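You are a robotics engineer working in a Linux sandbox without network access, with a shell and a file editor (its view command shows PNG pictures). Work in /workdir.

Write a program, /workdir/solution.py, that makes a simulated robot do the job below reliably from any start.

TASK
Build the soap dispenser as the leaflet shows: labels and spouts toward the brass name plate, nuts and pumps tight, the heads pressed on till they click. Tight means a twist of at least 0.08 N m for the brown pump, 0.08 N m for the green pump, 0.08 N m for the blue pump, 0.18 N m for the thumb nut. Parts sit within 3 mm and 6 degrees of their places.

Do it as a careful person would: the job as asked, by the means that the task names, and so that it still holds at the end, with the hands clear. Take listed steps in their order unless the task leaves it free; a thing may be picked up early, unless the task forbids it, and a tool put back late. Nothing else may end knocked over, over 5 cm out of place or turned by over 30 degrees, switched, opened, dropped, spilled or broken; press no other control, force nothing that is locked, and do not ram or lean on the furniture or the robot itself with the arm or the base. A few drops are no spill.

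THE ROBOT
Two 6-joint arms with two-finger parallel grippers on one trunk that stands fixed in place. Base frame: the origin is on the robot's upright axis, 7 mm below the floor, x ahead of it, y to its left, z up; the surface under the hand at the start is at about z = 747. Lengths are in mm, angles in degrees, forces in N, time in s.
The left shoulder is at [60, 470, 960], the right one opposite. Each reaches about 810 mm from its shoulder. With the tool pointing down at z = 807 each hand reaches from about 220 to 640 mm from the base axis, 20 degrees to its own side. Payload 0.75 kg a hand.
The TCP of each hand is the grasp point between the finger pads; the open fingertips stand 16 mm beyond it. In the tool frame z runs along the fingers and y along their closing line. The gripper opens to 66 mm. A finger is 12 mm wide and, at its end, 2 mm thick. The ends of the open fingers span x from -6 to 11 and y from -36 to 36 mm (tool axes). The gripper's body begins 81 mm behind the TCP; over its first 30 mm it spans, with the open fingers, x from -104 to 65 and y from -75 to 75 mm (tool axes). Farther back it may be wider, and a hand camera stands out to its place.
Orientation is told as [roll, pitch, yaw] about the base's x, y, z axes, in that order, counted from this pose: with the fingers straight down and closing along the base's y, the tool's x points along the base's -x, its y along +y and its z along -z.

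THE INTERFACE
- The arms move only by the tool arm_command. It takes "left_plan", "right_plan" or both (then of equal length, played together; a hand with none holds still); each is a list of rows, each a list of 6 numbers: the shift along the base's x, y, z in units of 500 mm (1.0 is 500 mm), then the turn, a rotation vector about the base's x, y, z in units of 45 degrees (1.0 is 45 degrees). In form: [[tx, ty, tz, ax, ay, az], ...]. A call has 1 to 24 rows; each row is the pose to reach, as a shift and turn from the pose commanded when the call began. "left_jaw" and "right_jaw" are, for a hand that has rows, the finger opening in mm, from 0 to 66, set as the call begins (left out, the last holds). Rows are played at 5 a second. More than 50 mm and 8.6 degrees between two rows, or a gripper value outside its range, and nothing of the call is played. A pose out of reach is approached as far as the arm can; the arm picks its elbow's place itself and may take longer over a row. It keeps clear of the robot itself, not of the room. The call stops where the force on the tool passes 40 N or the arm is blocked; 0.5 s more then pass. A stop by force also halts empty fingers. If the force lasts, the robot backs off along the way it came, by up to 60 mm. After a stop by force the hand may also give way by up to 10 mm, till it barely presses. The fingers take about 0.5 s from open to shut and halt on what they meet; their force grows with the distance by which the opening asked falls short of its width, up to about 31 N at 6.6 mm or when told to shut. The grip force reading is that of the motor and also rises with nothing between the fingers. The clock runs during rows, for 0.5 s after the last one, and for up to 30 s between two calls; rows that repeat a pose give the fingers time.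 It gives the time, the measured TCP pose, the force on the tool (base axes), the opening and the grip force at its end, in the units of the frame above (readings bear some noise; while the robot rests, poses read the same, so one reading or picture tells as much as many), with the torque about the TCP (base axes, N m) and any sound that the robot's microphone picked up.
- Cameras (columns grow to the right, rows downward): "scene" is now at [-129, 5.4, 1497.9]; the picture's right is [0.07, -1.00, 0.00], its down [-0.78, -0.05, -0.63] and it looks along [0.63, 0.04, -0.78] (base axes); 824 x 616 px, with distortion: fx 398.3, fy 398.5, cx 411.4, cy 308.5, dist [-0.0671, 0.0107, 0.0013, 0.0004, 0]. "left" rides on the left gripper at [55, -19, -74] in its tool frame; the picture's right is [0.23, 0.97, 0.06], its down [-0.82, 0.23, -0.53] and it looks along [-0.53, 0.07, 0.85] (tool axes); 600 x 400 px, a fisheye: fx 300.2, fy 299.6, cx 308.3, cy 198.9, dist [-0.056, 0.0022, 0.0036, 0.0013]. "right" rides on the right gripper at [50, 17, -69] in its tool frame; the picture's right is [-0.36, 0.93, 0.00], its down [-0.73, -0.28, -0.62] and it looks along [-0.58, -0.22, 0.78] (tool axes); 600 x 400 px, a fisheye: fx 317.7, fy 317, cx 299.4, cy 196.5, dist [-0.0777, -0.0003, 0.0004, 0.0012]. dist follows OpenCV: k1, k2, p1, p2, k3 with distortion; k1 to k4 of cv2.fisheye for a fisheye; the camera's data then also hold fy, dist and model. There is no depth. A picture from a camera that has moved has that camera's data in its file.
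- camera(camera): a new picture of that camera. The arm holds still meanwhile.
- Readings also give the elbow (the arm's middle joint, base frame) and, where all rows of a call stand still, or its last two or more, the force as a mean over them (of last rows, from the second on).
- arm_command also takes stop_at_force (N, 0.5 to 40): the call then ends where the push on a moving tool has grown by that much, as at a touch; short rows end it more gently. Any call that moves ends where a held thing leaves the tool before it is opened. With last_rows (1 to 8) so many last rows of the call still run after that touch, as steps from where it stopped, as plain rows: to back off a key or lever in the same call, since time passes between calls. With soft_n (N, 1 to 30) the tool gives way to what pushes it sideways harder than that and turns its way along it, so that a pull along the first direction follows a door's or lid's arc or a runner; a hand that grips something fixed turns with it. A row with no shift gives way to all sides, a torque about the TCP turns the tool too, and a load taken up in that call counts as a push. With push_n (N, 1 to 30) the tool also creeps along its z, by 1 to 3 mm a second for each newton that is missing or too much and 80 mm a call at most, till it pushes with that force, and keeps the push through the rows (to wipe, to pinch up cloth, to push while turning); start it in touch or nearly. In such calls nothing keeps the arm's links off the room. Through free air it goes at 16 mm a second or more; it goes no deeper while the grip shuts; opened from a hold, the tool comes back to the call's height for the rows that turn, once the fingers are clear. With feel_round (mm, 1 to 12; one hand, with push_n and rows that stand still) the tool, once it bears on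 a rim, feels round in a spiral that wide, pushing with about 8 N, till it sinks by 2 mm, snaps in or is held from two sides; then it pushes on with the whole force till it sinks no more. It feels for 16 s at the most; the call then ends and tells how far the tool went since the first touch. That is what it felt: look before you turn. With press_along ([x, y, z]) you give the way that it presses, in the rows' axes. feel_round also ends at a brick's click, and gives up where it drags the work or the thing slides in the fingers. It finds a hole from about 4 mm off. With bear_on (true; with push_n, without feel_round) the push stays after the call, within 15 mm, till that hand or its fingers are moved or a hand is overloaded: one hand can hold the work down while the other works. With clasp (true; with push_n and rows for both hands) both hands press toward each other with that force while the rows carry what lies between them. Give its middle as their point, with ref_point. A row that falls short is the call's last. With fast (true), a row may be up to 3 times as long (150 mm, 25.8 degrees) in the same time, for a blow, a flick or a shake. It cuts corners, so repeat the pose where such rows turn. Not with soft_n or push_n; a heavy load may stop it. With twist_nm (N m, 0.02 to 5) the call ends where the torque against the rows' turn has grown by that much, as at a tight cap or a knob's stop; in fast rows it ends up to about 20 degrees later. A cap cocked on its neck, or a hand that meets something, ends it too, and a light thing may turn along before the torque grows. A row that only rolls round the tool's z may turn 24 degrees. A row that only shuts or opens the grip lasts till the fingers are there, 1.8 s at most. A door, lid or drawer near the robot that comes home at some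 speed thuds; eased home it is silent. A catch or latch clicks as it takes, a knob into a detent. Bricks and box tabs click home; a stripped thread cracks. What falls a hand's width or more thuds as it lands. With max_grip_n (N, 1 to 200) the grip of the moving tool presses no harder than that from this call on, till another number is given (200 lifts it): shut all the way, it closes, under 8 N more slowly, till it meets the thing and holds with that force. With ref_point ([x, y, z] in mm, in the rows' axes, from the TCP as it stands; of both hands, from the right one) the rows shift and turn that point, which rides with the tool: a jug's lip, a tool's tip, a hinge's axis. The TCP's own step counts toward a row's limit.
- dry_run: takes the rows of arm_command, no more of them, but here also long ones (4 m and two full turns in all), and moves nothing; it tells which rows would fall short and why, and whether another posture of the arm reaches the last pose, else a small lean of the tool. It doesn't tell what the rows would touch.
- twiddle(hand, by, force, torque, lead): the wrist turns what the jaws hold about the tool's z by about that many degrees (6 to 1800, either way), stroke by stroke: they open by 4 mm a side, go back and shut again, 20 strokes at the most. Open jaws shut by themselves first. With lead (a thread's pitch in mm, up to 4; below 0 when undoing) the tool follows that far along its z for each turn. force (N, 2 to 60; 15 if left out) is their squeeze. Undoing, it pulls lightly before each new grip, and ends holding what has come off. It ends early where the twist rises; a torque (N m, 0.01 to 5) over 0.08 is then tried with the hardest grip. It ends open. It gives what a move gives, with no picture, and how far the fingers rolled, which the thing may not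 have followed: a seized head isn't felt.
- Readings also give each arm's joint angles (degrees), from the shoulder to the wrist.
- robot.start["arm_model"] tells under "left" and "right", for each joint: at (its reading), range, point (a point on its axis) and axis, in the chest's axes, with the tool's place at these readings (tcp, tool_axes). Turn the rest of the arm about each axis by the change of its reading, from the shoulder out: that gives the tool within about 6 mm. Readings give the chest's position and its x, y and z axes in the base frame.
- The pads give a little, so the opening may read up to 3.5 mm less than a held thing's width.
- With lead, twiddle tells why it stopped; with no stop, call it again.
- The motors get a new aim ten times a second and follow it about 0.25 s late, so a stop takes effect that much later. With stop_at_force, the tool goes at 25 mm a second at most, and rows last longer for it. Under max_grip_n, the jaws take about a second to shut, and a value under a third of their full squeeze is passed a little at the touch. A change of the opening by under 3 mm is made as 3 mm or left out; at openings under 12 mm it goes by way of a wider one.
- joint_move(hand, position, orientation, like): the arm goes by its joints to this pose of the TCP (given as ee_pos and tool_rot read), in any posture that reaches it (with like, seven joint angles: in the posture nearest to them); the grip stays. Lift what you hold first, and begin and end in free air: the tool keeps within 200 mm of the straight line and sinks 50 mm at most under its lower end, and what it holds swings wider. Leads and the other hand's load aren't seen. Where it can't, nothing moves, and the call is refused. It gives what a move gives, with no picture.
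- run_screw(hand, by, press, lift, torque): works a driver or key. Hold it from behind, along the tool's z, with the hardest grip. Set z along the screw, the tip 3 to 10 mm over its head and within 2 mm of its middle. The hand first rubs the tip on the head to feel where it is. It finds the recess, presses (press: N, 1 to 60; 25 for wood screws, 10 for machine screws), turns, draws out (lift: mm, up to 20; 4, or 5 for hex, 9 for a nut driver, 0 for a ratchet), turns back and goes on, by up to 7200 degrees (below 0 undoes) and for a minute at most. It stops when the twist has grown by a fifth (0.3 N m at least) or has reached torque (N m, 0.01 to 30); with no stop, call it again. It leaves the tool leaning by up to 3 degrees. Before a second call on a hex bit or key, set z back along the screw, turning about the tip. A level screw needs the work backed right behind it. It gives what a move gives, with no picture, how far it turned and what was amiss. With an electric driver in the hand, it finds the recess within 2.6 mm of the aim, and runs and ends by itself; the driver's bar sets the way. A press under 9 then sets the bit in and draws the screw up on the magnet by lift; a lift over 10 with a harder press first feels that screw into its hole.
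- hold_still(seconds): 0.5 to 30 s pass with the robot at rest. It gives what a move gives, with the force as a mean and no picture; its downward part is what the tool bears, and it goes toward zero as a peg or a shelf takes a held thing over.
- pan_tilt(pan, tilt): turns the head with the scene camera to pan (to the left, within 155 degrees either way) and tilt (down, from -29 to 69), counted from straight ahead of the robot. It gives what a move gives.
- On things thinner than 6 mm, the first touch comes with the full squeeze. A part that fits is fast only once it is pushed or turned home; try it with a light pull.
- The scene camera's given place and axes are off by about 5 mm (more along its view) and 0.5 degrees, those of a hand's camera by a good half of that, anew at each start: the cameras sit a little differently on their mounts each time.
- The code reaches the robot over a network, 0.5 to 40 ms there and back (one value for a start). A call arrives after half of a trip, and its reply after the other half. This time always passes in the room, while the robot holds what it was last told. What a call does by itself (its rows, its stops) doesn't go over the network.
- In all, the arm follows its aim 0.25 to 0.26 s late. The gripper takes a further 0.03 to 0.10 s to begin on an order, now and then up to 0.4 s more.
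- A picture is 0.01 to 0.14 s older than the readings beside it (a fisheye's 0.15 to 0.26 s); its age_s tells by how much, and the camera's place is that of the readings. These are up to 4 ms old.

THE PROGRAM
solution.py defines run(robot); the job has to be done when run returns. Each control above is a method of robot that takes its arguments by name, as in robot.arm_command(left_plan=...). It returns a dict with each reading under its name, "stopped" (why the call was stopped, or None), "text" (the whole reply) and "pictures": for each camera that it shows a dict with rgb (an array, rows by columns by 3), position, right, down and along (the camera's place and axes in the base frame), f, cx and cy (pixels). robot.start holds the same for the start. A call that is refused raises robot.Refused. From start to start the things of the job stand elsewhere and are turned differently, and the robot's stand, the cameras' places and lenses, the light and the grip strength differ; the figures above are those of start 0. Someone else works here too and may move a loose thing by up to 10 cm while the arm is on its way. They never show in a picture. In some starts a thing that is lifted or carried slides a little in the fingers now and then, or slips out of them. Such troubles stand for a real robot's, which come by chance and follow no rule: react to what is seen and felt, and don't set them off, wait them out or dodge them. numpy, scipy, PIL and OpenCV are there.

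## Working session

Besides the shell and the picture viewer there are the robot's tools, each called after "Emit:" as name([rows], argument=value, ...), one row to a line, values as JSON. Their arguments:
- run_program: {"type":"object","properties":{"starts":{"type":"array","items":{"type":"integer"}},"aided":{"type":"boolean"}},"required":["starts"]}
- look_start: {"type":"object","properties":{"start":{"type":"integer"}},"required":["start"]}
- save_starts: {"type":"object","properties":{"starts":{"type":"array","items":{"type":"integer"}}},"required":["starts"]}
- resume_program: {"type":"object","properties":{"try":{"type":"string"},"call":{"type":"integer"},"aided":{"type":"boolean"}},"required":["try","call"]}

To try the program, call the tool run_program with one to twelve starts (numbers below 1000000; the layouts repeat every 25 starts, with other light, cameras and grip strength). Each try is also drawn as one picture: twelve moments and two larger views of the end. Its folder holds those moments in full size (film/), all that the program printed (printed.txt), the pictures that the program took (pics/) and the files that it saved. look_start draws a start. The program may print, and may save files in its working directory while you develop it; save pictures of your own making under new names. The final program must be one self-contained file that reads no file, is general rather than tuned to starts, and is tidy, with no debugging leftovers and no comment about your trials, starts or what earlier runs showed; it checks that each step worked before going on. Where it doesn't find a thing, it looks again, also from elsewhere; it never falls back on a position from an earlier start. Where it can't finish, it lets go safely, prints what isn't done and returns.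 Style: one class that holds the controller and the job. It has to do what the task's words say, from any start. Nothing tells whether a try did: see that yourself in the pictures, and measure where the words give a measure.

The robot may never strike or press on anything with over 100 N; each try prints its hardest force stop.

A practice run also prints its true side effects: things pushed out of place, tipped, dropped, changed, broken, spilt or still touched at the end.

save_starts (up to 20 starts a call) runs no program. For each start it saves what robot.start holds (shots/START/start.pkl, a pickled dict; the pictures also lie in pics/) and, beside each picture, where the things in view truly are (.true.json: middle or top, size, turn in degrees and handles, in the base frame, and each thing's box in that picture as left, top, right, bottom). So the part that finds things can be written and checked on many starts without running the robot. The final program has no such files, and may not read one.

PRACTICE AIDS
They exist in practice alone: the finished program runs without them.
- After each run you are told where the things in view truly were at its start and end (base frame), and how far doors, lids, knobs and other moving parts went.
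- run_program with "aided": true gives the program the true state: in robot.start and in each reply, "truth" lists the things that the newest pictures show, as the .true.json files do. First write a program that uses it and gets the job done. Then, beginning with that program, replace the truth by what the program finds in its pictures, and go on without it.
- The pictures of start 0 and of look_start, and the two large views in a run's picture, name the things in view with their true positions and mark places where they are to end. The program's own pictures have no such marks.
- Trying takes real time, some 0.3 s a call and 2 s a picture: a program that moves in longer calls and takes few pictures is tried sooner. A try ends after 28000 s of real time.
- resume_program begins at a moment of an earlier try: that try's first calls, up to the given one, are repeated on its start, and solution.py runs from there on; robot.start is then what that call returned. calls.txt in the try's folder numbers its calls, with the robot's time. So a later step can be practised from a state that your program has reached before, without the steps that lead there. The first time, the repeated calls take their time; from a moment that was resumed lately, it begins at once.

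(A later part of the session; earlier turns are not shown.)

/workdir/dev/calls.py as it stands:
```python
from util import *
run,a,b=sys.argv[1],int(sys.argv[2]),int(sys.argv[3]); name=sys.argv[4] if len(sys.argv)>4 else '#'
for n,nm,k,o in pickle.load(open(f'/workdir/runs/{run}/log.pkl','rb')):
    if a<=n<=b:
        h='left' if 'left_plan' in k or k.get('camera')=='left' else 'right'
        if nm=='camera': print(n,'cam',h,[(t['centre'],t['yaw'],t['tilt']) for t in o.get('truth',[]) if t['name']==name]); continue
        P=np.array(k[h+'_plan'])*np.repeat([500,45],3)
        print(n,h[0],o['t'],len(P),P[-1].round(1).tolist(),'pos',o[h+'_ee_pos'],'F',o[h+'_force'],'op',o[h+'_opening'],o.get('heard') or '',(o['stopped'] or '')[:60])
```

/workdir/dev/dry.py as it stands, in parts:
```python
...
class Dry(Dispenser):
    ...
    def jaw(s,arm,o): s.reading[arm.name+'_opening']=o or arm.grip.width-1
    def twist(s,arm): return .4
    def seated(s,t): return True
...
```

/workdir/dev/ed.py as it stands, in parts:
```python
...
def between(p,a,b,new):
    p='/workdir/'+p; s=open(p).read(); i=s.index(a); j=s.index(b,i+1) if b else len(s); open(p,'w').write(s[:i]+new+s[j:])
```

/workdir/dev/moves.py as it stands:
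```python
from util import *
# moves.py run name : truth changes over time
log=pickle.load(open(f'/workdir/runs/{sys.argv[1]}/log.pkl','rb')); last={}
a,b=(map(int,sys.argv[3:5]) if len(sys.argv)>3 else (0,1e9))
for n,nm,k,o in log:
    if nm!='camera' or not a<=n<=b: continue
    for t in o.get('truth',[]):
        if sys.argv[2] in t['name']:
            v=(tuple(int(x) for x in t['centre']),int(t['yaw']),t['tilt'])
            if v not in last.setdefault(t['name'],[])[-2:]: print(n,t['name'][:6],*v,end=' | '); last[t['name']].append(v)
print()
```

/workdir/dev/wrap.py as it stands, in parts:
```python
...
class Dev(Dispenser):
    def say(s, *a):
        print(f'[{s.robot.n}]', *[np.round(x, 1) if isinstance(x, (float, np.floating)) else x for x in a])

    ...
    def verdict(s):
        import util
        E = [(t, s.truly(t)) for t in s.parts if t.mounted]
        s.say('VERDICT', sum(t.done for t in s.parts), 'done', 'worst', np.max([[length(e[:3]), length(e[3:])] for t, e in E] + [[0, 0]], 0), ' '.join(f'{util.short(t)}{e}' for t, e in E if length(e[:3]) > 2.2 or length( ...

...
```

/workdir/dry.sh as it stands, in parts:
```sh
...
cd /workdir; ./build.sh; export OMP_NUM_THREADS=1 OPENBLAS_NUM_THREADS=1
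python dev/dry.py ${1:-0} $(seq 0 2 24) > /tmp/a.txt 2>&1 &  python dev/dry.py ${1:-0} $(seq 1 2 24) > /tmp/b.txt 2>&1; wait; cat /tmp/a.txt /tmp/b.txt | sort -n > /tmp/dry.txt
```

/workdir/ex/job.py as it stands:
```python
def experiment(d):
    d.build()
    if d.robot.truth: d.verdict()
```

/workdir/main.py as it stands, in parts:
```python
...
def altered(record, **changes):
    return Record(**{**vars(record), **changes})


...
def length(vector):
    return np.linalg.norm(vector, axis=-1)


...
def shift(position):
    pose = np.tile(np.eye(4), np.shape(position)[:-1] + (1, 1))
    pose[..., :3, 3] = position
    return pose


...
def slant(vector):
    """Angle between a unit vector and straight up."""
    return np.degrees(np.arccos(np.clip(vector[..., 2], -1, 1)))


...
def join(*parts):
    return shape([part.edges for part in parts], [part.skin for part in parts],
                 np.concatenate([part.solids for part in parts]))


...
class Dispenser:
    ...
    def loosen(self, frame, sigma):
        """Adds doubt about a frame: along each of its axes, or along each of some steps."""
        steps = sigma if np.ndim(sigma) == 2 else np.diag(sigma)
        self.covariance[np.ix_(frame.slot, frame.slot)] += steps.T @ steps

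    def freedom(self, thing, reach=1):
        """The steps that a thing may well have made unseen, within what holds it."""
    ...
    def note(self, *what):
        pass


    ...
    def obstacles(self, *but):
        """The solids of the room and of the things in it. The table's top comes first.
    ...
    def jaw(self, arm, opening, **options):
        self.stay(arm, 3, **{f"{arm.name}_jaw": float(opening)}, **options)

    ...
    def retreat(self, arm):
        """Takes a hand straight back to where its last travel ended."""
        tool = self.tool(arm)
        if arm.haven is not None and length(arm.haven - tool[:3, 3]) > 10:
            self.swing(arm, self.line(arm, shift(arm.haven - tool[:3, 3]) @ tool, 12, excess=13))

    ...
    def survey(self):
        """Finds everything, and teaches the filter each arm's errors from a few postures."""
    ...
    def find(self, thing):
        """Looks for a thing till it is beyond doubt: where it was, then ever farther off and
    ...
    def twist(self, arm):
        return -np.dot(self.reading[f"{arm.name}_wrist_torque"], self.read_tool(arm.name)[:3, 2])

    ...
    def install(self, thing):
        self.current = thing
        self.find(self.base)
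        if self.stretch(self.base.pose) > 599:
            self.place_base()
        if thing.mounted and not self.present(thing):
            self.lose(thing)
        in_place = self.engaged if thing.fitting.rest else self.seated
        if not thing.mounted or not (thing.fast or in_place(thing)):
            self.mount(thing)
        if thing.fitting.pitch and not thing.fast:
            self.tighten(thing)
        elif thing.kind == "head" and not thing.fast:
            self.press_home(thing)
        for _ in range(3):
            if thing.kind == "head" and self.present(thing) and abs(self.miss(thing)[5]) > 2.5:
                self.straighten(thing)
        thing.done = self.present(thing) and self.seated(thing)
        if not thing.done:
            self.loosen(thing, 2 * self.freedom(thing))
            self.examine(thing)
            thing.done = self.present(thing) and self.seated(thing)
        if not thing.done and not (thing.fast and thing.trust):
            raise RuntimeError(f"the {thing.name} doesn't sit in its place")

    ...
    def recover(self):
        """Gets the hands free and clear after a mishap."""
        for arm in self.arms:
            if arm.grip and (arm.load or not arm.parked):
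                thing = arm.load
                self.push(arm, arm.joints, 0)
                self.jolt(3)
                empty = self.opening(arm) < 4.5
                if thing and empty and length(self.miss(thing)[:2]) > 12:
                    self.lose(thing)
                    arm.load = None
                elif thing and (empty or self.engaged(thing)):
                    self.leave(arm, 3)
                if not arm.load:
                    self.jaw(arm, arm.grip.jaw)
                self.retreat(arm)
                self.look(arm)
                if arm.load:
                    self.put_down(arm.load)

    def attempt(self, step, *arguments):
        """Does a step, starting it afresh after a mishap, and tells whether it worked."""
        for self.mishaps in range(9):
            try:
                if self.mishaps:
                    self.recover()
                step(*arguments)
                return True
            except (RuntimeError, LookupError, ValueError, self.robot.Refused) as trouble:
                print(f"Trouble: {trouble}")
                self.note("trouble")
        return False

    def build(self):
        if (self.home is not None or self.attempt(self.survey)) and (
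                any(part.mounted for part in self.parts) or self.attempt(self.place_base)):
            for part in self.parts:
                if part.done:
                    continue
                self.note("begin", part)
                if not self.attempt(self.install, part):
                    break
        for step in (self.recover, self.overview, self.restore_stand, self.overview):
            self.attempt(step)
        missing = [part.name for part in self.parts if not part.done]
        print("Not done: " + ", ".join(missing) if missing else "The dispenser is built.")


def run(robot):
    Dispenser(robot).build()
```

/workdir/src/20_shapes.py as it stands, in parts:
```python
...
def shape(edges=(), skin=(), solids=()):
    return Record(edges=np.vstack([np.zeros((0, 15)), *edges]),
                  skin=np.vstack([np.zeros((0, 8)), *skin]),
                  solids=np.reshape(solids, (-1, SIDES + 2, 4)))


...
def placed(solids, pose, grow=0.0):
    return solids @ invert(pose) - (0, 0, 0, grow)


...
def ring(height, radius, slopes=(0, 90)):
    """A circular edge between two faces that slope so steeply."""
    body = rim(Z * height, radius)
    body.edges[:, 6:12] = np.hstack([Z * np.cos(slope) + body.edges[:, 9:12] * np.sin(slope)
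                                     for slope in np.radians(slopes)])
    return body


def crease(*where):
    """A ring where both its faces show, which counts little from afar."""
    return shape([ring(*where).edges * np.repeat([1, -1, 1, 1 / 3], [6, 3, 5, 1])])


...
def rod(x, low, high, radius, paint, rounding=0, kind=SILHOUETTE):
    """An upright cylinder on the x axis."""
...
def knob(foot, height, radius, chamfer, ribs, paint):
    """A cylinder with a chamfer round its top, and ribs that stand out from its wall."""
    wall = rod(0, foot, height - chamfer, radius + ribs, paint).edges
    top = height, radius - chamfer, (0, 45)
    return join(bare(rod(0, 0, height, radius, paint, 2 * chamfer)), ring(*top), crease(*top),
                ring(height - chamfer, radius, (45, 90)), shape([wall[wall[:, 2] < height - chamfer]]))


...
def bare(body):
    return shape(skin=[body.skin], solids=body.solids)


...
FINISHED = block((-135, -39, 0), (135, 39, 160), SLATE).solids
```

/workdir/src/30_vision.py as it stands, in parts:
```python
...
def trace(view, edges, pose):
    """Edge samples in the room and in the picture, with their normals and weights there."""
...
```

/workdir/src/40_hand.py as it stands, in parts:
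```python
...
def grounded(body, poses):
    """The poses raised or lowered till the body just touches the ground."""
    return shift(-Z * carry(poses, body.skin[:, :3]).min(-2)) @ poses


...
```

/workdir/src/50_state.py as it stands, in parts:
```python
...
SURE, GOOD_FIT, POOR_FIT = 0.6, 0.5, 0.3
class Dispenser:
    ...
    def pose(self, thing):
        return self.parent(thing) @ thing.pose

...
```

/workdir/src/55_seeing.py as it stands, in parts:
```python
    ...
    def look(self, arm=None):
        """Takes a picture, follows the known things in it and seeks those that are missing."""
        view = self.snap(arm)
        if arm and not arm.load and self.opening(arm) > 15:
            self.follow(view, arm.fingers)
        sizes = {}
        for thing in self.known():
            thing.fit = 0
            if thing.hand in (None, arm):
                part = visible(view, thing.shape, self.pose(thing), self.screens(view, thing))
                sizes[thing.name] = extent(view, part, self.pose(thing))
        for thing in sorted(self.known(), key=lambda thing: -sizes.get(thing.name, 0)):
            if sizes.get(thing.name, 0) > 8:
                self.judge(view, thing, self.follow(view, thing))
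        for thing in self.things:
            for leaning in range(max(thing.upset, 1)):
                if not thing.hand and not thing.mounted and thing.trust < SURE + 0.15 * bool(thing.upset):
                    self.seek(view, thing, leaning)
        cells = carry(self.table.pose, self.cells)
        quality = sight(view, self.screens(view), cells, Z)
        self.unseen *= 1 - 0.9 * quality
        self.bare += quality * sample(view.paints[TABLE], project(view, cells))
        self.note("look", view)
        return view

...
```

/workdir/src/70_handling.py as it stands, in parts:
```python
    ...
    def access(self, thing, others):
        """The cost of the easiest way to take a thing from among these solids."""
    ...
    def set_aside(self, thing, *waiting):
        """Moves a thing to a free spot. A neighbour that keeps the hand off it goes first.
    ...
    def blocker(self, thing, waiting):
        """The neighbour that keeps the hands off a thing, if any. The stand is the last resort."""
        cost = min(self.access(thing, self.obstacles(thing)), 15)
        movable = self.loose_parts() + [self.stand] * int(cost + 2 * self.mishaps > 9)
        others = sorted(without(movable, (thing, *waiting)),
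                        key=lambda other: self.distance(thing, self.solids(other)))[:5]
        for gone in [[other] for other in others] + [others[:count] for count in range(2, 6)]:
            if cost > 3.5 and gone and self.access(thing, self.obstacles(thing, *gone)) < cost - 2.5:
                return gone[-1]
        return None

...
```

View /workdir/v/a.png

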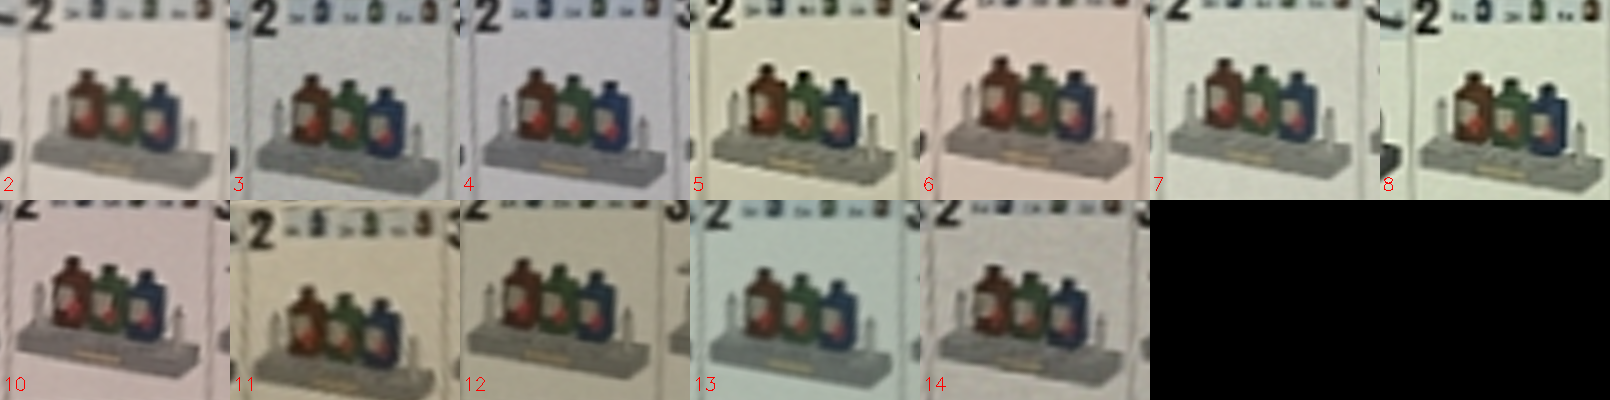

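```bash
cd /workdir; cat build.sh; sed -n 1,78p dev/wrap.py; cat ex/drops.py; cat ds
```

```text
#!/bin/bash
cd /workdir && cat src/[0-9]*.py > main.py


# ---- development wrapper (not part of the final program)
import sys, pickle, time, os, traceback
sys.path.insert(0, '/workdir/dev')
np.set_printoptions(precision=1, suppress=True, linewidth=200)


LIMITS = [14, 3300]


class Counter:
    def __init__(s, robot, n=0):
        s.r, s.n, s.start, s.Refused, s.truth, s.log = robot, n, robot.start, robot.Refused, {}, []
        s.keep(robot.start)

    def keep(s, o):
        s.seen = o.get('truth', [])
        for t in s.seen:
            key = t['name']
            if 'nut' in key:
                old = [k for k in s.truth if 'nut' in k]
                old.sort(key=lambda k: length(np.subtract(s.truth[k]['centre'], t['centre'])))
                key = 'nut%d' % len(old) if not old or (len(old) < 2 and length(np.subtract(s.truth[old[0]]['centre'], t['centre'])) > 20) else old[0]
            s.truth[key] = t

    def __getattr__(s, name):
        if name.startswith('__'): raise AttributeError(name)
        def f(**k):
            o = getattr(s.r, name)(**k); s.n += 1; s.keep(o)
            s.log.append((s.n, name, {a: b for a, b in k.items()}, {a: b for a, b in o.items() if a != 'pictures'}))
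            if o.get('stopped'): print(f'[{s.n}] {name} stopped:', o['stopped'])
            snd = [l for l in o.get('text', '').split('\n') if 'sound' in l or 'heard' in l]
            if snd: print(f'[{s.n}]', *snd)
            return o
        return f


class Dev(Dispenser):
    def say(s, *a):
        print(f'[{s.robot.n}]', *[np.round(x, 1) if isinstance(x, (float, np.floating)) else x for x in a])

    def note(s, w, *a):
        import util
        if w == 'look':
            v = a[0]; nm = v.arm.name if v.arm else 'scene'
            os.makedirs('o', exist_ok=True)
            cv2.imwrite(f'o/{s.robot.n:04d}.jpg', util.overlay(s, v, 1.5), [cv2.IMWRITE_JPEG_QUALITY, 85])
            pickle.dump((s.robot.n, nm, v.pose, {t.name: s.pose(t) for t in s.known()}, [(s.tool(a), s.opening(a)) for a in s.arms], (v.arm.camera if v.arm else s.scene).tint, s.deck_contrast), open('looks.pkl', 'ab'))
            s.say(nm, ' '.join(f"{util.short(t)}{'?' * (not t.trust)}{t.fit * 100:.0f}" for t in s.known() if t.fit or not t.trust))
        elif w == 'seek':
            if a[2] > .4: s.say('  seek', a[0].name, a[1][:3, 3].round(), (100 * np.array(a[2:])).astype(int))
        elif w == 'begin':
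            s.say('BEGIN', a[0].name, 't', s.reading['t']); s.save(util.short(a[0])[:-1])
        elif w == 'trouble':
            s.troubles = getattr(s, 'troubles', 0) + 1; assert s.troubles < LIMITS[0] and s.reading['t'] < LIMITS[1]
            s.say('TROUBLE', ' < '.join(f.name for f in traceback.extract_tb(sys.exc_info()[2])[:0:-1])); s.save(f'trouble{s.robot.n}')
        elif w == 'jump':
            s.say('  jump', a[0].name, np.array(a[2:]))
        else:
            s.say(w, *[x.name if hasattr(x, 'name') else x for x in a])
            t = a[0] if w == 'seated' else ([x.load for x in s.arms if x.load] + [None])[0] if w in ('sunk', 'pressed', 'line') else None
            if t and s.robot.truth: s.say('   truly', s.truly(t))

    def report(s):
        import util
        m, med, E = util.compare(s, list(s.robot.truth.values()))
        s.say('errors', m, 'median', med, ' '.join(f'{util.short(t)}{e}' for t, e in E if abs(e).max() > 2.5))

    def truly(s, t):
        import util
        T = list(s.robot.truth.values()); B = util.true_pose([u for u in T if 'base' in u['name']][0])
        B[:3, :3] = s.base.pose[:3, :3] if length(gap(B, s.base.pose)[3:]) < 1.5 else B[:3, :3]
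        c = [u for u in T + s.robot.seen if util.kind_of(u['name']) == t.kind and util.colour_of(u['name']) in (None, t.paint)]
        u = min(c, key=lambda u: length(util.true_pose(u)[:3, 3] - s.pose(t)[:3, 3]))
        g = gap(invert(B) @ util.true_pose(u), t.seat); m = {'nut': 1e-9, 'pump': 1e-9, 'bar': 180}.get(t.kind, 360)
        return np.r_[g[:3], u['tilt'], (g[5] + m / 2) % m - m / 2]

# practice only: every part is let fall once on its first carry, to exercise the recovery
LIMITS[:] = [70, 6000]
def let_fall(d, arm):
    t = arm.load; d.dropped.append(t.name); d.say('DROP', t.name, d.pose(t)[:3, 3])
    d.jaw(arm, d.opening(arm) + 9); d.jaw(arm, 0)
    if d.opening(arm) > 4.5:
        d.jaw(arm, 66); d.glide(arm, shift(35 * Z) @ d.tool(arm)); d.jaw(arm, 0)
    raise RuntimeError('practice drop')
_pick, _route = Dev.pick, Dev.follow_route
def pick(d, t, move):
    _pick(d, t, move)
    if t is d.current and t.name not in d.dropped and d.dice.random() < .65: let_fall(d, move.arm)
def follow_route(d, arm, goal, jaw):
    t = arm.load
    if t is not None and t is d.current and t.name not in d.dropped:
        path = d.route(arm, goal, 0); arm.haven = None
        d.swing(arm, path[:max(1, min(16, int(len(path) * d.dice.uniform(.25, .7))))]); let_fall(d, arm)
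    _route(d, arm, goal, jaw)
Dev.pick, Dev.follow_route = pick, follow_route
def experiment(d):
    if not hasattr(d, 'dropped'):
        d.dropped, d.dice = [], np.random.default_rng(int(abs(d.reading['left_ee_pos'][0]) * 10 + abs(d.reading['left_force'][0]) * 1000))
        d.attempt(d.survey); d.attempt(d.place_base)
        d.dropped = [t.name for t in d.bottles if d.dice.random() < .5]
    for p in d.parts[[q is d.current for q in d.parts].index(True) if d.current else 0:]:
        if p.done or (p.support and not p.support.done) or (p.kind == 'nut' and not d.bar.done): continue
        d.note('begin', p); t0 = d.reading['t']
        ok = d.attempt(d.install, p); d.say('RESULT', p.name, 'ok' if ok and p.done else 'FAIL', int(d.reading['t'] - t0))
        if not ok: d.attempt(d.recover)
    for step in (d.recover, d.overview, d.restore_stand, d.overview): d.attempt(step)
    d.verdict()
#!/bin/bash
# ds run : results of drop practice
for d in $(ls -d runs/$1_start* | sort -V); do echo -n "$(basename $d): "; awk '/BEGIN/{n=0;dr=""} /^Trouble/{n++} /DROP/{dr="*"} /RESULT/{printf "%s%s%s:%s%s(%d) ", dr, substr($3,1,2), $4, ($5=="ok"?"":"FAIL"), $6, n} /Traceback/{printf "CRASH "}' $d/dev.txt; echo; done
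```

```bash
cd /workdir; for f in runs/*/dev.txt; do grep -q "DROP" $f && continue; awk -v f=$(basename $(dirname $f)) '/ gripped /{g=$3" "$4} /left the tool/ && /^Trouble/{p=1} /TROUBLE/ && p {p=0; s=s" | "g": "$5" "$7} /VERDICT/{v=$3} END{if(s) print f, v, s}' $f; done; echo; for f in runs/0[3-4]*/dev.txt; do grep -q "DROP" $f && continue; grep -H VERDICT $f | grep -v "VERDICT 12" | cut -c1-60; done; grep -l VERDICT runs/0[3-4]*/dev.txt | xargs grep -L DROP | wc -l
```

```text
034_start0 1  | green bottle: glide pick
034_start11 3  | lock bar: follow_route travel
034_start3 5  | blue bottle: glide pick | second nut: glide pick | second nut: follow_route travel
035_start5 0  | pump stand: follow_route travel
036_start12 11  | lock bar: follow_route travel
036_start13 12  | first nut: glide pick
036_start15 11  | lock bar: glide pick | blue pump: glide pick
039_start30   | brown pump: glide settle | brown pump: follow_route travel | brown pump: follow_route travel
039_start49 11  | green bottle: glide pick
043_start69 3  | lock bar: glide pick
044_start78 12  | blue pump: follow_route travel
044_start96 12  | green bottle: glide pick
047_start130 12  | green bottle: glide pick
047_start131 12  | pump stand: glide pick | green bottle: glide pick

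runs/034_start0/dev.txt:[197] VERDICT 1 done worst [1.13 0.5
runs/034_start11/dev.txt:[616] VERDICT 3 done worst [1.48 0.
runs/034_start14/dev.txt:[460] VERDICT 4 done worst [2.01 0.
runs/034_start20/dev.txt:[927] VERDICT 10 done worst [2.58 2
runs/034_start24/dev.txt:[40] VERDICT 0 done worst [0 0] 
runs/034_start3/dev.txt:[461] VERDICT 5 done worst [1.5 1. ]
runs/035_start10/dev.txt:[676] VERDICT 8 done worst [1.   2.
runs/035_start11/dev.txt:[399] VERDICT 4 done worst [1.49 1.
runs/035_start2/dev.txt:[63] VERDICT 0 done worst [0 0] 
runs/035_start3/dev.txt:[431] VERDICT 4 done worst [338.2  9
runs/035_start5/dev.txt:[198] VERDICT 0 done worst [0 0] 
runs/035_start6/dev.txt:[237] VERDICT 0 done worst [0 0] 
runs/035_start7/dev.txt:[146] VERDICT 0 done worst [0 0] 
runs/036_start12/dev.txt:[1023] VERDICT 11 done worst [ 2.12
runs/036_start15/dev.txt:[968] VERDICT 11 done worst [ 1.32 
runs/036_start16/dev.txt:[199] VERDICT 0 done worst [0 0] 
runs/036_start17/dev.txt:[659] VERDICT 5 done worst [0.93 0.
runs/036_start18/dev.txt:[1048] VERDICT 11 done worst [1.92 
runs/036_start22/dev.txt:[1563] VERDICT 8 done worst [1.64 1
runs/039_start31/dev.txt:[921] VERDICT 0 done worst [0 0] 
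runs/039_start32/dev.txt:[976] VERDICT 11 done worst [2.03 1
runs/039_start35/dev.txt:[1065] VERDICT 9 done worst [1.45 1
runs/039_start49/dev.txt:[1044] VERDICT 11 done worst [2.17 
runs/043_start50/dev.txt:[372] VERDICT 4 done worst [1.55 0.
runs/043_start65/dev.txt:[1079] VERDICT 11 done worst [1.04 
runs/043_start69/dev.txt:[443] VERDICT 3 done worst [1.09 0.
runs/043_start71/dev.txt:[571] VERDICT 6 done worst [1.54 0.
runs/044_start85/dev.txt:[1294] VERDICT 11 done worst [2.28 
runs/047_start135/dev.txt:[912] VERDICT 11 done worst [2.23 
77
```

```bash
cd /workdir; python dev/calls.py 047_start131 257 259 | cut -c1-600; python dev/calls.py 047_start131 298 299 | cut -c1-600; ./lq 047_start130 240 330 | cut -c1-170 | grep -v " seek \| odd \|line\|truly" | head -40; python dev/moves.py 047_start130 'green bottle' 245 300;  ./lq 047_start130 960 1100 | cut -c1-170 | grep -v " seek \| odd \|line\|truly" | head -40; ./sm 044 | grep -A3 start85
```

```text
257 l 517.2 4 [2.0, -3.4, -46.7, 5.2, -3.4, -0.0] pos [233.7, 204.0, 798.3] F [-2.4, 3.5, 2.7] op 59.8  
258 cam left []
259 l 521.9 4 [-0.5, 3.9, -23.3, -0.5, -0.6, 0.7] pos [234.7, 202.7, 794.4] F [-0.1, -0.8, 2.4] op 59.8  
298 cam left []
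299 l 620.1 4 [1.5, -4.3, -20.4, -0.7, -0.0, 0.1] pos [230.5, 211.8, 794.8] F [0.8, -0.5, 3.0] op 60.2  
[249] gripped green bottle 46.9 [ 0.75 0.57 -0.44 0.31 -0.11 0.09]
[251] arm_command stopped: stopped in row 5 (left hand): the held thing left the tool
Trouble: the left arm was stopped: stopped in row 5 (left hand): the held thing left the tool
[251] TROUBLE swing < glide < pick < fetch < mount < install
Trouble: the left hand has come down on something
[257] TROUBLE swing < glide < settle < relay < put_down < recover
Trouble: the left hand has come down on something
[264] TROUBLE swing < glide < settle < relay < put_down < recover
[267] jump green bottle [847.29 2.31 -6.97 -26.13 -3.27 -1.28 -0.68]
[269] slid green bottle 4.0
[269] jump green bottle [68.58 -1.65 -0.01 -5.25 0.63 1.36 3.04]
[276] move green bottle left 1.6 [380.74 17.68 741.58] 46 9.1 [ 0. 0. 70.]
[288] gripped green bottle 46.9 [ 0.49 -0.55 -0.49 0.01 0.32 0.04]
[306] sunk [ 1.45 -11.24] [-1.34 -0.57 12.26 0.22 0.06 -0.47] [-3.7, 3.1, 2.7]
[310] seated green bottle [-0.51 0.7 0.9 -0.09 0.1 0.88] 61 69
[310] BEGIN blue bottle t 529.9
[310] move blue bottle left 2.2 [605. 405. 729.52] 21 18.1 [ 0. 0. 70.]
[321] gripped blue bottle 20.0 [ 0.97 0.31 0.33 -0.06 0.16 -0.01]
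254 green  (534, 200, 820) -147 1 | 256 green  (549, 304, 818) -96 1 | 260 green  (545, 305, 834) -97 0 | 263 green  (546, 299, 825) 96 3 | 267 green  (542, 299, 826) 96 0 | 269 green  (542, 302, 857) 108 5 | 276 green  (541, 304, 792) 104 0 | 292 green  (541, 304, 861) 104 0 | 296 green  (378, 20, 934) -93 1 | 298 green  (380, 18, 845) -92 1 | 300 green  (379, 21, 834) -92 1 | 
[962] gripped brown head 24.0 [ 0.53 -0.57 -0.89 0.33 -0.51 0.23]
[977] move brown head right 5.1 [ 335. -450. 729.77] 25 9.0 [ 0. 0. 70.]
Trouble: the right hand has come down on something
[988] TROUBLE swing < trim < settle < grasp < pick < relay < set_aside < fetch < mount < install
[992] move brown head right 2.5 [ 335. -465. 729.59] 25 8.5 [ 0. 0. 70.]
[1003] gripped brown head 23.5 [-2.47 0.96 -1.51 -0.11 -0.8 0.31]
[1007] jump brown head [83.33 -7.53 2.49 1.78 -0.04 2.7 1.21]
[1017] move brown head right 2.2 [383.89 80.58 875.76] 25 26.8 [ 0. 0. 70.]
[1029] gripped brown head 23.8 [-1.12 -0.52 -1.15 0.39 -0.42 0.15]
[1037] slid brown head 3.7
Trouble: the right hand can't reach its goal
[1052] move brown head right 2.4 [383.58 80.82 875.79] 25 36.0 [ 0. 0. 70.]
[1061] gripped brown head 23.5 [ 0.03 -0.52 -0.45 -0.15 -0.28 0.44]
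[1069] slid brown head 2.5
[1076] push 12 [0.4, -0.2, 8.1] [373.79 78.82 900.64]
[1077] push 15 [-2.2, -8.2, 11.2] [373.49 78.23 899.74]
[1079] sunk [ 0.21 -4.11] [-0.18 -0.1 6.39 -0.18 -0.25 -0.29] [-3.9, -11.0, -1.9]
[1099] push 12 [2.5, -2.4, 6.5] [384.73 77.93 917.19]
[1100] push 16 [5.0, -5.8, 15.7] [384.34 78.04 916.91]
== 044_start85 [1294] VERDICT 11 done worst [2.28 2.6 ] 1N:[ 0.22 -2.1 -0.87 0. -0. ] 0
 1 [603] the green pump isn't where it was | confirm<grasp<pick<fetch<mount<install
 9 [1067] the blue head didn't click | press_home<install
== 044_start86 [984] VERDICT 12 done worst [2.32 2.09] rH:[ 0.89 -1.92 0.95 1. -0.4 ] 0
```

```bash
cd /workdir; ./lq 044_start85 1020 1085 | cut -c1-170 | grep -v " seek \| odd " | head -50; tail -3 runs/044_start85/printed.txt | cut -c1-1500; python dev/moves.py 044_start85 'blue pump head' 1020 1300; grep -n "heard" runs/044_start85/solution.py | head -3
```

```text
[1021] line [-0.16 -0.43 5.51] [ 0.01 0.11 -0.01]
[1021] truly [ 1.48 -0.83 14.78 1. -0.34]
[1023] line [-0.14 -0.65 4.87] [-0. 0.03 -0.04]
[1023] truly [ 1.47 -0.83 13.78 1. -0.34]
[1025] line [1.29 0.43 3.12] [0.08 0.11 0.04]
[1025] truly [-0.34 0.48 12.79 1. -0.34]
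[1027] line [0.88 1.66 0.65] [ 0.21 0.18 -0.02]
[1027] truly [-0.78 -0.87 9.79 1. -0.34]
[1029] line [ 0.13 -0.18 0.51] [-0.05 -0.06 -0.04]
[1029] truly [ 0.57 -1.29 9.78 1. -0.34]
[1031] push 12 [4.4, -8.9, 12.6] [330.32 -33.42 904.65]
[1032] push 15 [0.2, 1.9, 11.4] [330.03 -33.02 904.65]
[1034] sunk [-0.41 0.22 6.18 -0.06 -0.09 0.15] [-0.1, 1.6, 1.3]
[1034] truly [ 0.36 -1.28 4.79 0. 0.66]
[1035] push 16 [-1.8, 3.6, 12.2] [329.76 -32.53 903.96]
[1036] push 20 [0.6, -1.8, 17.2] [329.45 -32.32 903.64]
[1037] push 24 [0.9, -1.3, 19.1] [328.75 -32.2 901.35]
[1038] heard: snap
[1056] push 12 [-0.4, -0.2, 2.6] [337.41 -30.91 920.05]
[1057] push 16 [-5.0, -6.4, 4.9] [337.11 -31.38 919.16]
[1058] push 20 [-1.7, -1.2, 9.7] [336.89 -31.26 919.03]
[1059] push 24 [3.8, 5.6, 17.4] [337.27 -30.82 918.84]
[1060] push 28 [-2.5, -3.2, 15.6] [336.97 -31.09 918.85]
[1061] push 32 [-3.2, -4.5, 18.4] [336.76 -31.28 917.52]
[1062] push 36 [4.3, 5.2, 25.5] [337.04 -30.85 917.43]
[1063] push 40 [4.2, 6.8, 30.3] [337.03 -30.83 917.42]
Trouble: the blue head didn't click
[1067] TROUBLE press_home < install
[1082] push 12 [-1.4, -1.7, 9.1] [336.86 -34.02 917.15]
[1083] push 16 [-1.9, -3.3, 13.4] [336.84 -33.95 917.07]
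[1084] push 20 [-0.3, -0.3, 16.3] [336.83 -33.88 917.08]
[1085] push 24 [0.7, 1.7, 20.8] [336.81 -33.72 916.99]
1021 blue p (328, -30, 908) -118 1 | 1023 blue p (328, -30, 907) -118 1 | 1025 blue p (330, -29, 906) -118 1 | 1027 blue p (329, -28, 903) -118 1 | 1029 blue p (328, -29, 903) -118 1 | 1034 blue p (328, -29, 898) -117 0 | 1041 blue p (328, -29, 895) -117 1 | 1067 blue p (328, -29, 893) -117 1 | 1094 blue p (328, -29, 893) -116 0 | 1123 blue p (328, -30, 893) -116 0 | 
1038:        self.clicks += any(word in str(self.reading.get("heard")) for word in ("snap", "click"))
2303:            snd = [l for l in o.get('text', '').split('\n') if 'sound' in l or 'heard' in l]
```

```bash
cd /workdir; cat > dev/t62.py <<'E'
import glob,re,numpy as np,sys
np.set_printoptions(precision=2,suppress=True,linewidth=200)
R={}
for f in sorted(sum([glob.glob(f'/workdir/runs/{r}_*/dev.txt') for r in sys.argv[1:]],[])):
    L=open(f).read().split('\n'); last=''
    for i,l in enumerate(L):
        if 'heard' in l: last=' | '.join(x[:60] for x in L[i-1:i+3] if 'push' in x or 'heard' in x)
        if ' seated ' in l and 'truly' in L[i+1]:
            v=np.array(L[i+1].split('[')[2].rstrip(']').split(),float); k=l.split()[3]
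            R.setdefault(k,[]).append(v)
            if k=='head' and v[2]>1.2: print(f.split('/')[3],l[:70],v,last)
for k,v in R.items():
    v=np.array(v); d=np.linalg.norm(v[:,:3],axis=1)
    print(k,len(v),'mean',v.mean(0),'sd',v.std(0),'dist',np.sort(d)[-5:],'yaw',np.sort(abs(v[:,4]))[-3:])
E
python dev/t62.py 044 047
```

```text
044_start80 [915] seated green head [ 0.59  0.15  0.75 -0.04  0.29  2.3 ] 52 75 [-0.93 -0.1   2.    3.    2.45] [910] push 20 [3.6, -4.6, 15.3] [371.87  41.94 898.13] | [911] heard: snap | [911] push 24 [5.2, -5.2, 14.6] [371.84  42.73 894.75]
044_start81 [820] seated brown head [ 0.14  0.02  0.61  0.49  0.33 -0.06] 68 73 [ 0.84 -0.48  1.26  1.   -0.95] [815] push 20 [5.4, -4.0, 20.4] [457.38 153.72 904.85] | [816] heard: snap | [816] push 24 [5.6, -5.2, 19.7] [455.62 154.61 901.24]
047_start133 [959] seated green head [ 0.1  -0.14  1.37  0.42  0.13 -0.75] 70 70 [ 0.6   0.77  2.    0.   -1.05] [954] push 24 [4.8, -5.3, 17.7] [401.96 104.42 933.08] | [955] heard: snap | [955] push 28 [4.1, -5.0, 17.9] [401.38 105.36 929.89]
bottle 72 mean [-0.01  0.19  0.2   0.    0.25] sd [0.59 0.66 0.42 0.   0.71] dist [1.62 1.68 1.7  1.74 1.85] yaw [1.8  1.9  1.92]
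bar 27 mean [-0.03  0.23  1.05  0.44  0.14] sd [1.14 1.02 2.32 1.26 0.43] dist [2.32 2.57 7.77 7.78 7.78] yaw [0.78 0.9  0.97]
nut 48 mean [ 0.05 -0.29  0.26  0.    0.  ] sd [0.53 1.09 0.5  0.   0.  ] dist [2.14 2.3  2.39 2.96 3.13] yaw [0. 0. 0.]
pump 72 mean [ 0.2  -0.06  0.75  0.    0.  ] sd [0.39 0.61 0.45 0.   0.  ] dist [1.75 1.79 1.87 1.92 2.31] yaw [0. 0. 0.]
head 70 mean [ 0.21 -0.36  0.6   0.7   0.05] sd [0.53 0.75 0.56 0.93 1.01] dist [2.11 2.21 2.23 2.38 2.39] yaw [2.45 2.62 2.66]
```

```bash
cd /workdir; ./e <<'E'
between('src/80_job.py','    def attempt(self, step','def run(robot):','''    def attempt(self, step, *arguments):
        """Does a step, starting it afresh after a mishap, and tells whether it worked."""
        for mishaps in range(9):
            self.mishaps = mishaps
            try:
                if mishaps:
                    self.recover()
                step(*arguments)
                return True
            except (RuntimeError, LookupError, ValueError, self.robot.Refused) as trouble:
                print(f"Trouble: {trouble}")
                self.note("trouble")
        return False

    def assemble(self):
        """Follows the leaflet's steps. A part that fails gets a second turn within its step."""
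        for parts in (self.bottles, [self.bar], self.nuts, self.pumps, self.heads):
            for part in parts * 2:
                if not part.done and not self.attempt(self.install, part):
                    self.attempt(self.recover)
            if not all(part.done or part.fast for part in parts):
                return

    def build(self):
        if self.attempt(self.survey):
            if self.attempt(self.place_base):
                self.assemble()
            for step in (self.recover, self.overview, self.restore_stand):
                self.attempt(step)
        self.attempt(self.overview)
        missing = [part.name for part in self.parts if not part.done]
        print("Not done: " + ", ".join(missing) if missing else "The dispenser is built.")


''')
sub('src/80_job.py','''        self.current = thing
        self.find(self.base)''','''        self.current = thing
        self.note("begin", thing)
        self.find(self.base)''')
sub('src/80_job.py','''                if not arm.load:
                    self.jaw(arm, arm.grip.jaw)
                self.retreat(arm)''','''                if arm.load:
                    arm.sighted = None
                    self.loosen(thing, 2 * self.freedom(thing))
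                else:
                    self.jaw(arm, arm.grip.jaw)
                self.retreat(arm)''')
sub('dev/wrap.py',"        elif w == 'begin':\n            s.say(","        elif w == 'begin':\n            if not s.mishaps: s.say(")
open('ex/job.py','w').write('''def experiment(d):
    if d.home is not None: d.__class__ = type('R', (Dev,), dict(survey=lambda s: 0))
    if any(p.mounted for p in d.parts):
        d.assemble()
        for step in (d.recover, d.overview, d.restore_stand, d.overview): d.attempt(step)
    else: d.build()
    if d.robot.truth: d.verdict()
''')
sub('ex/drops.py',"d.note('begin', p); ","")
sub('dev/dry.py',"    def twist(s,arm)","    def survey(s): pass\n    def twist(s,arm)")
E
cat > final.py <<'E'
"""Writes solution.py: main.py without the development notes."""
import ast,sys
src=open('/workdir/main.py').read(); L=src.split('\n'); drop=set()
for n in ast.walk(ast.parse(src)):
    if isinstance(n,ast.Expr) and isinstance(n.value,ast.Call) and getattr(n.value.func,'attr','')=='note': drop|=set(range(n.lineno-1,n.end_lineno))
    if isinstance(n,ast.FunctionDef) and n.name=='note': drop|=set(range(n.lineno-1,n.end_lineno+2))
out='\n'.join(l for i,l in enumerate(L) if i not in drop)
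compile(out,'solution.py','exec'); open(sys.argv[1],'w').write(out)
for i,l in enumerate(out.split('\n')):
    if len(l)>100: print(i+1,len(l),l)
E
./build.sh; python final.py /tmp/final.py; wc -l /tmp/final.py; grep -n "note" /tmp/final.py
```

```text
316 103                 ring(height - chamfer, radius, (45, 90)), shape([wall[wall[:, 2] < height - chamfer]]))
678 102     """Near 1 where the visible samples find both their edges and, beyond the credit, their colour."""
863 102     return length(step[:3]), slant(other[:3, :3].T @ pose[:3, 2]) if thing.round else length(step[3:])
1012 101             return np.diag([0.5, 0.5, 1, 0, 0, 8 if thing.kind == "head" else 2 * (not thing.round)])
1128 106                 if not thing.hand and not thing.mounted and thing.trust < SURE + 0.15 * bool(thing.upset):
1173 101             offsets = np.sum((pixels - trace(view, edges, view.pose @ arm.sighted)[1]) * normals, -1)
1227 101             rests = shift(110 * Z * self.random.random((300, 1)) ** 6) @ grounded(thing.shape, rests)
1626 102                 if trials.sum() > 200 or total + 0.3 >= min([move.cost for move in moves] + [np.inf]):
1823 101                 self.set_aside(other, thing, altered(thing, pose=move.goal, mounted=False), *waiting)
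1848 101             if cost > 3.5 and gone and self.access(thing, self.obstacles(thing, *gone)) < cost - 2.5:
1867 101         """The longest span from shoulder to wrist that the work takes, for each pose of the base."""
1924 102         self.reserved = [placed(FINISHED, pose) for pose in track] + [placed(FINISHED, self.site, 15)]
2295 /tmp/final.py
```

```bash
cd /workdir; ./e <<'E'
sub('src/20_shapes.py','''    top = height, radius - chamfer, (0, 45)
    return join(bare(rod(0, 0, height, radius, paint, 2 * chamfer)), ring(*top), crease(*top),
                ring(height - chamfer, radius, (45, 90)), shape([wall[wall[:, 2] < height - chamfer]]))''','''    wall, top = shape([wall[wall[:, 2] < height - chamfer]]), (height, radius - chamfer, (0, 45))
    return join(bare(rod(0, 0, height, radius, paint, 2 * chamfer)), ring(*top), crease(*top),
                ring(height - chamfer, radius, (45, 90)), wall)''')
sub('src/30_vision.py','"""Near 1 where the visible samples find both their edges and, beyond the credit, their colour."""','"""Near 1 where the visible samples find their edges and, beyond the credit, their colour."""')
sub('src/40_hand.py','''    return length(step[:3]), slant(other[:3, :3].T @ pose[:3, 2]) if thing.round else length(step[3:])''','''    angle = slant(other[:3, :3].T @ pose[:3, 2]) if thing.round else length(step[3:])
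    return length(step[:3]), angle''')
sub('src/50_state.py','''            return np.diag([0.5, 0.5, 1, 0, 0, 8 if thing.kind == "head" else 2 * (not thing.round)])''','''            spin = 8 if thing.kind == "head" else 0 if thing.round else 2
            return np.diag([0.5, 0.5, 1, 0, 0, spin])''')
sub('src/55_seeing.py','''            for leaning in range(max(thing.upset, 1)):
                if not thing.hand and not thing.mounted and thing.trust < SURE + 0.15 * bool(thing.upset):''','''            loose = not thing.hand and not thing.mounted
            for leaning in range(max(thing.upset, 1)):
                if loose and thing.trust < SURE + 0.15 * bool(thing.upset):''')
sub('src/55_seeing.py','''            offsets = np.sum((pixels - trace(view, edges, view.pose @ arm.sighted)[1]) * normals, -1)
''','''            before = trace(view, edges, view.pose @ arm.sighted)[1]
            offsets = np.sum((pixels - before) * normals, -1)
''')
sub('src/55_seeing.py','''            rests = shift(110 * Z * self.random.random((300, 1)) ** 6) @ grounded(thing.shape, rests)''','''            heights = 110 * self.random.random((300, 1)) ** 6
            rests = shift(Z * heights) @ grounded(thing.shape, rests)''')
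sub('src/70_handling.py','''                if trials.sum() > 200 or total + 0.3 >= min([move.cost for move in moves] + [np.inf]):''','''                lowest = min((move.cost for move in moves), default=np.inf)
                if trials.sum() > 200 or total + 0.3 >= lowest:''')
sub('src/70_handling.py','''                self.set_aside(other, thing, altered(thing, pose=move.goal, mounted=False), *waiting)''','''                arrived = altered(thing, pose=move.goal, mounted=False)
                self.set_aside(other, thing, arrived, *waiting)''')
sub('src/70_handling.py','''        for gone in [[other] for other in others] + [others[:count] for count in range(2, 6)]:
            if cost > 3.5 and gone and self.access(thing, self.obstacles(thing, *gone)) < cost - 2.5:
                return gone[-1]
''','''        if cost > 3.5 and others:
            for gone in [[other] for other in others] + [others[:count] for count in range(2, 6)]:
                if self.access(thing, self.obstacles(thing, *gone)) < cost - 2.5:
                    return gone[-1]
''')
sub('src/80_job.py','"""The longest span from shoulder to wrist that the work takes, for each pose of the base."""','"""The longest span from shoulder to wrist that the work takes, at each pose of the base."""')
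sub('src/80_job.py','''        self.reserved = [placed(FINISHED, pose) for pose in track] + [placed(FINISHED, self.site, 15)]
''','''        self.reserved = [placed(FINISHED, pose) for pose in track]
        self.reserved.append(placed(FINISHED, self.site, 15))
''')
E
./build.sh; python final.py /tmp/final.py; ./mk.sh ex/job.py; ./dry.sh >/dev/null; cut -c1-40 /tmp/dry.txt | awk '{printf "%s %s | ", $1,$2}'; df -h /workdir | tail -1
```

```text
0 OK | 1 OK | 2 OK | 3 OK | 4 OK | 5 OK | 6 OK | 7 OK | 8 OK | 9 OK | 10 OK | 11 OK | 12 OK | 13 OK | 14 OK | 15 OK | 16 OK | 17 OK | 18 OK | 19 OK | 20 OK | 21 OK | 22 OK | 23 OK | 24 OK | /dev/vda        252G  8.8G   73G  11% /
```

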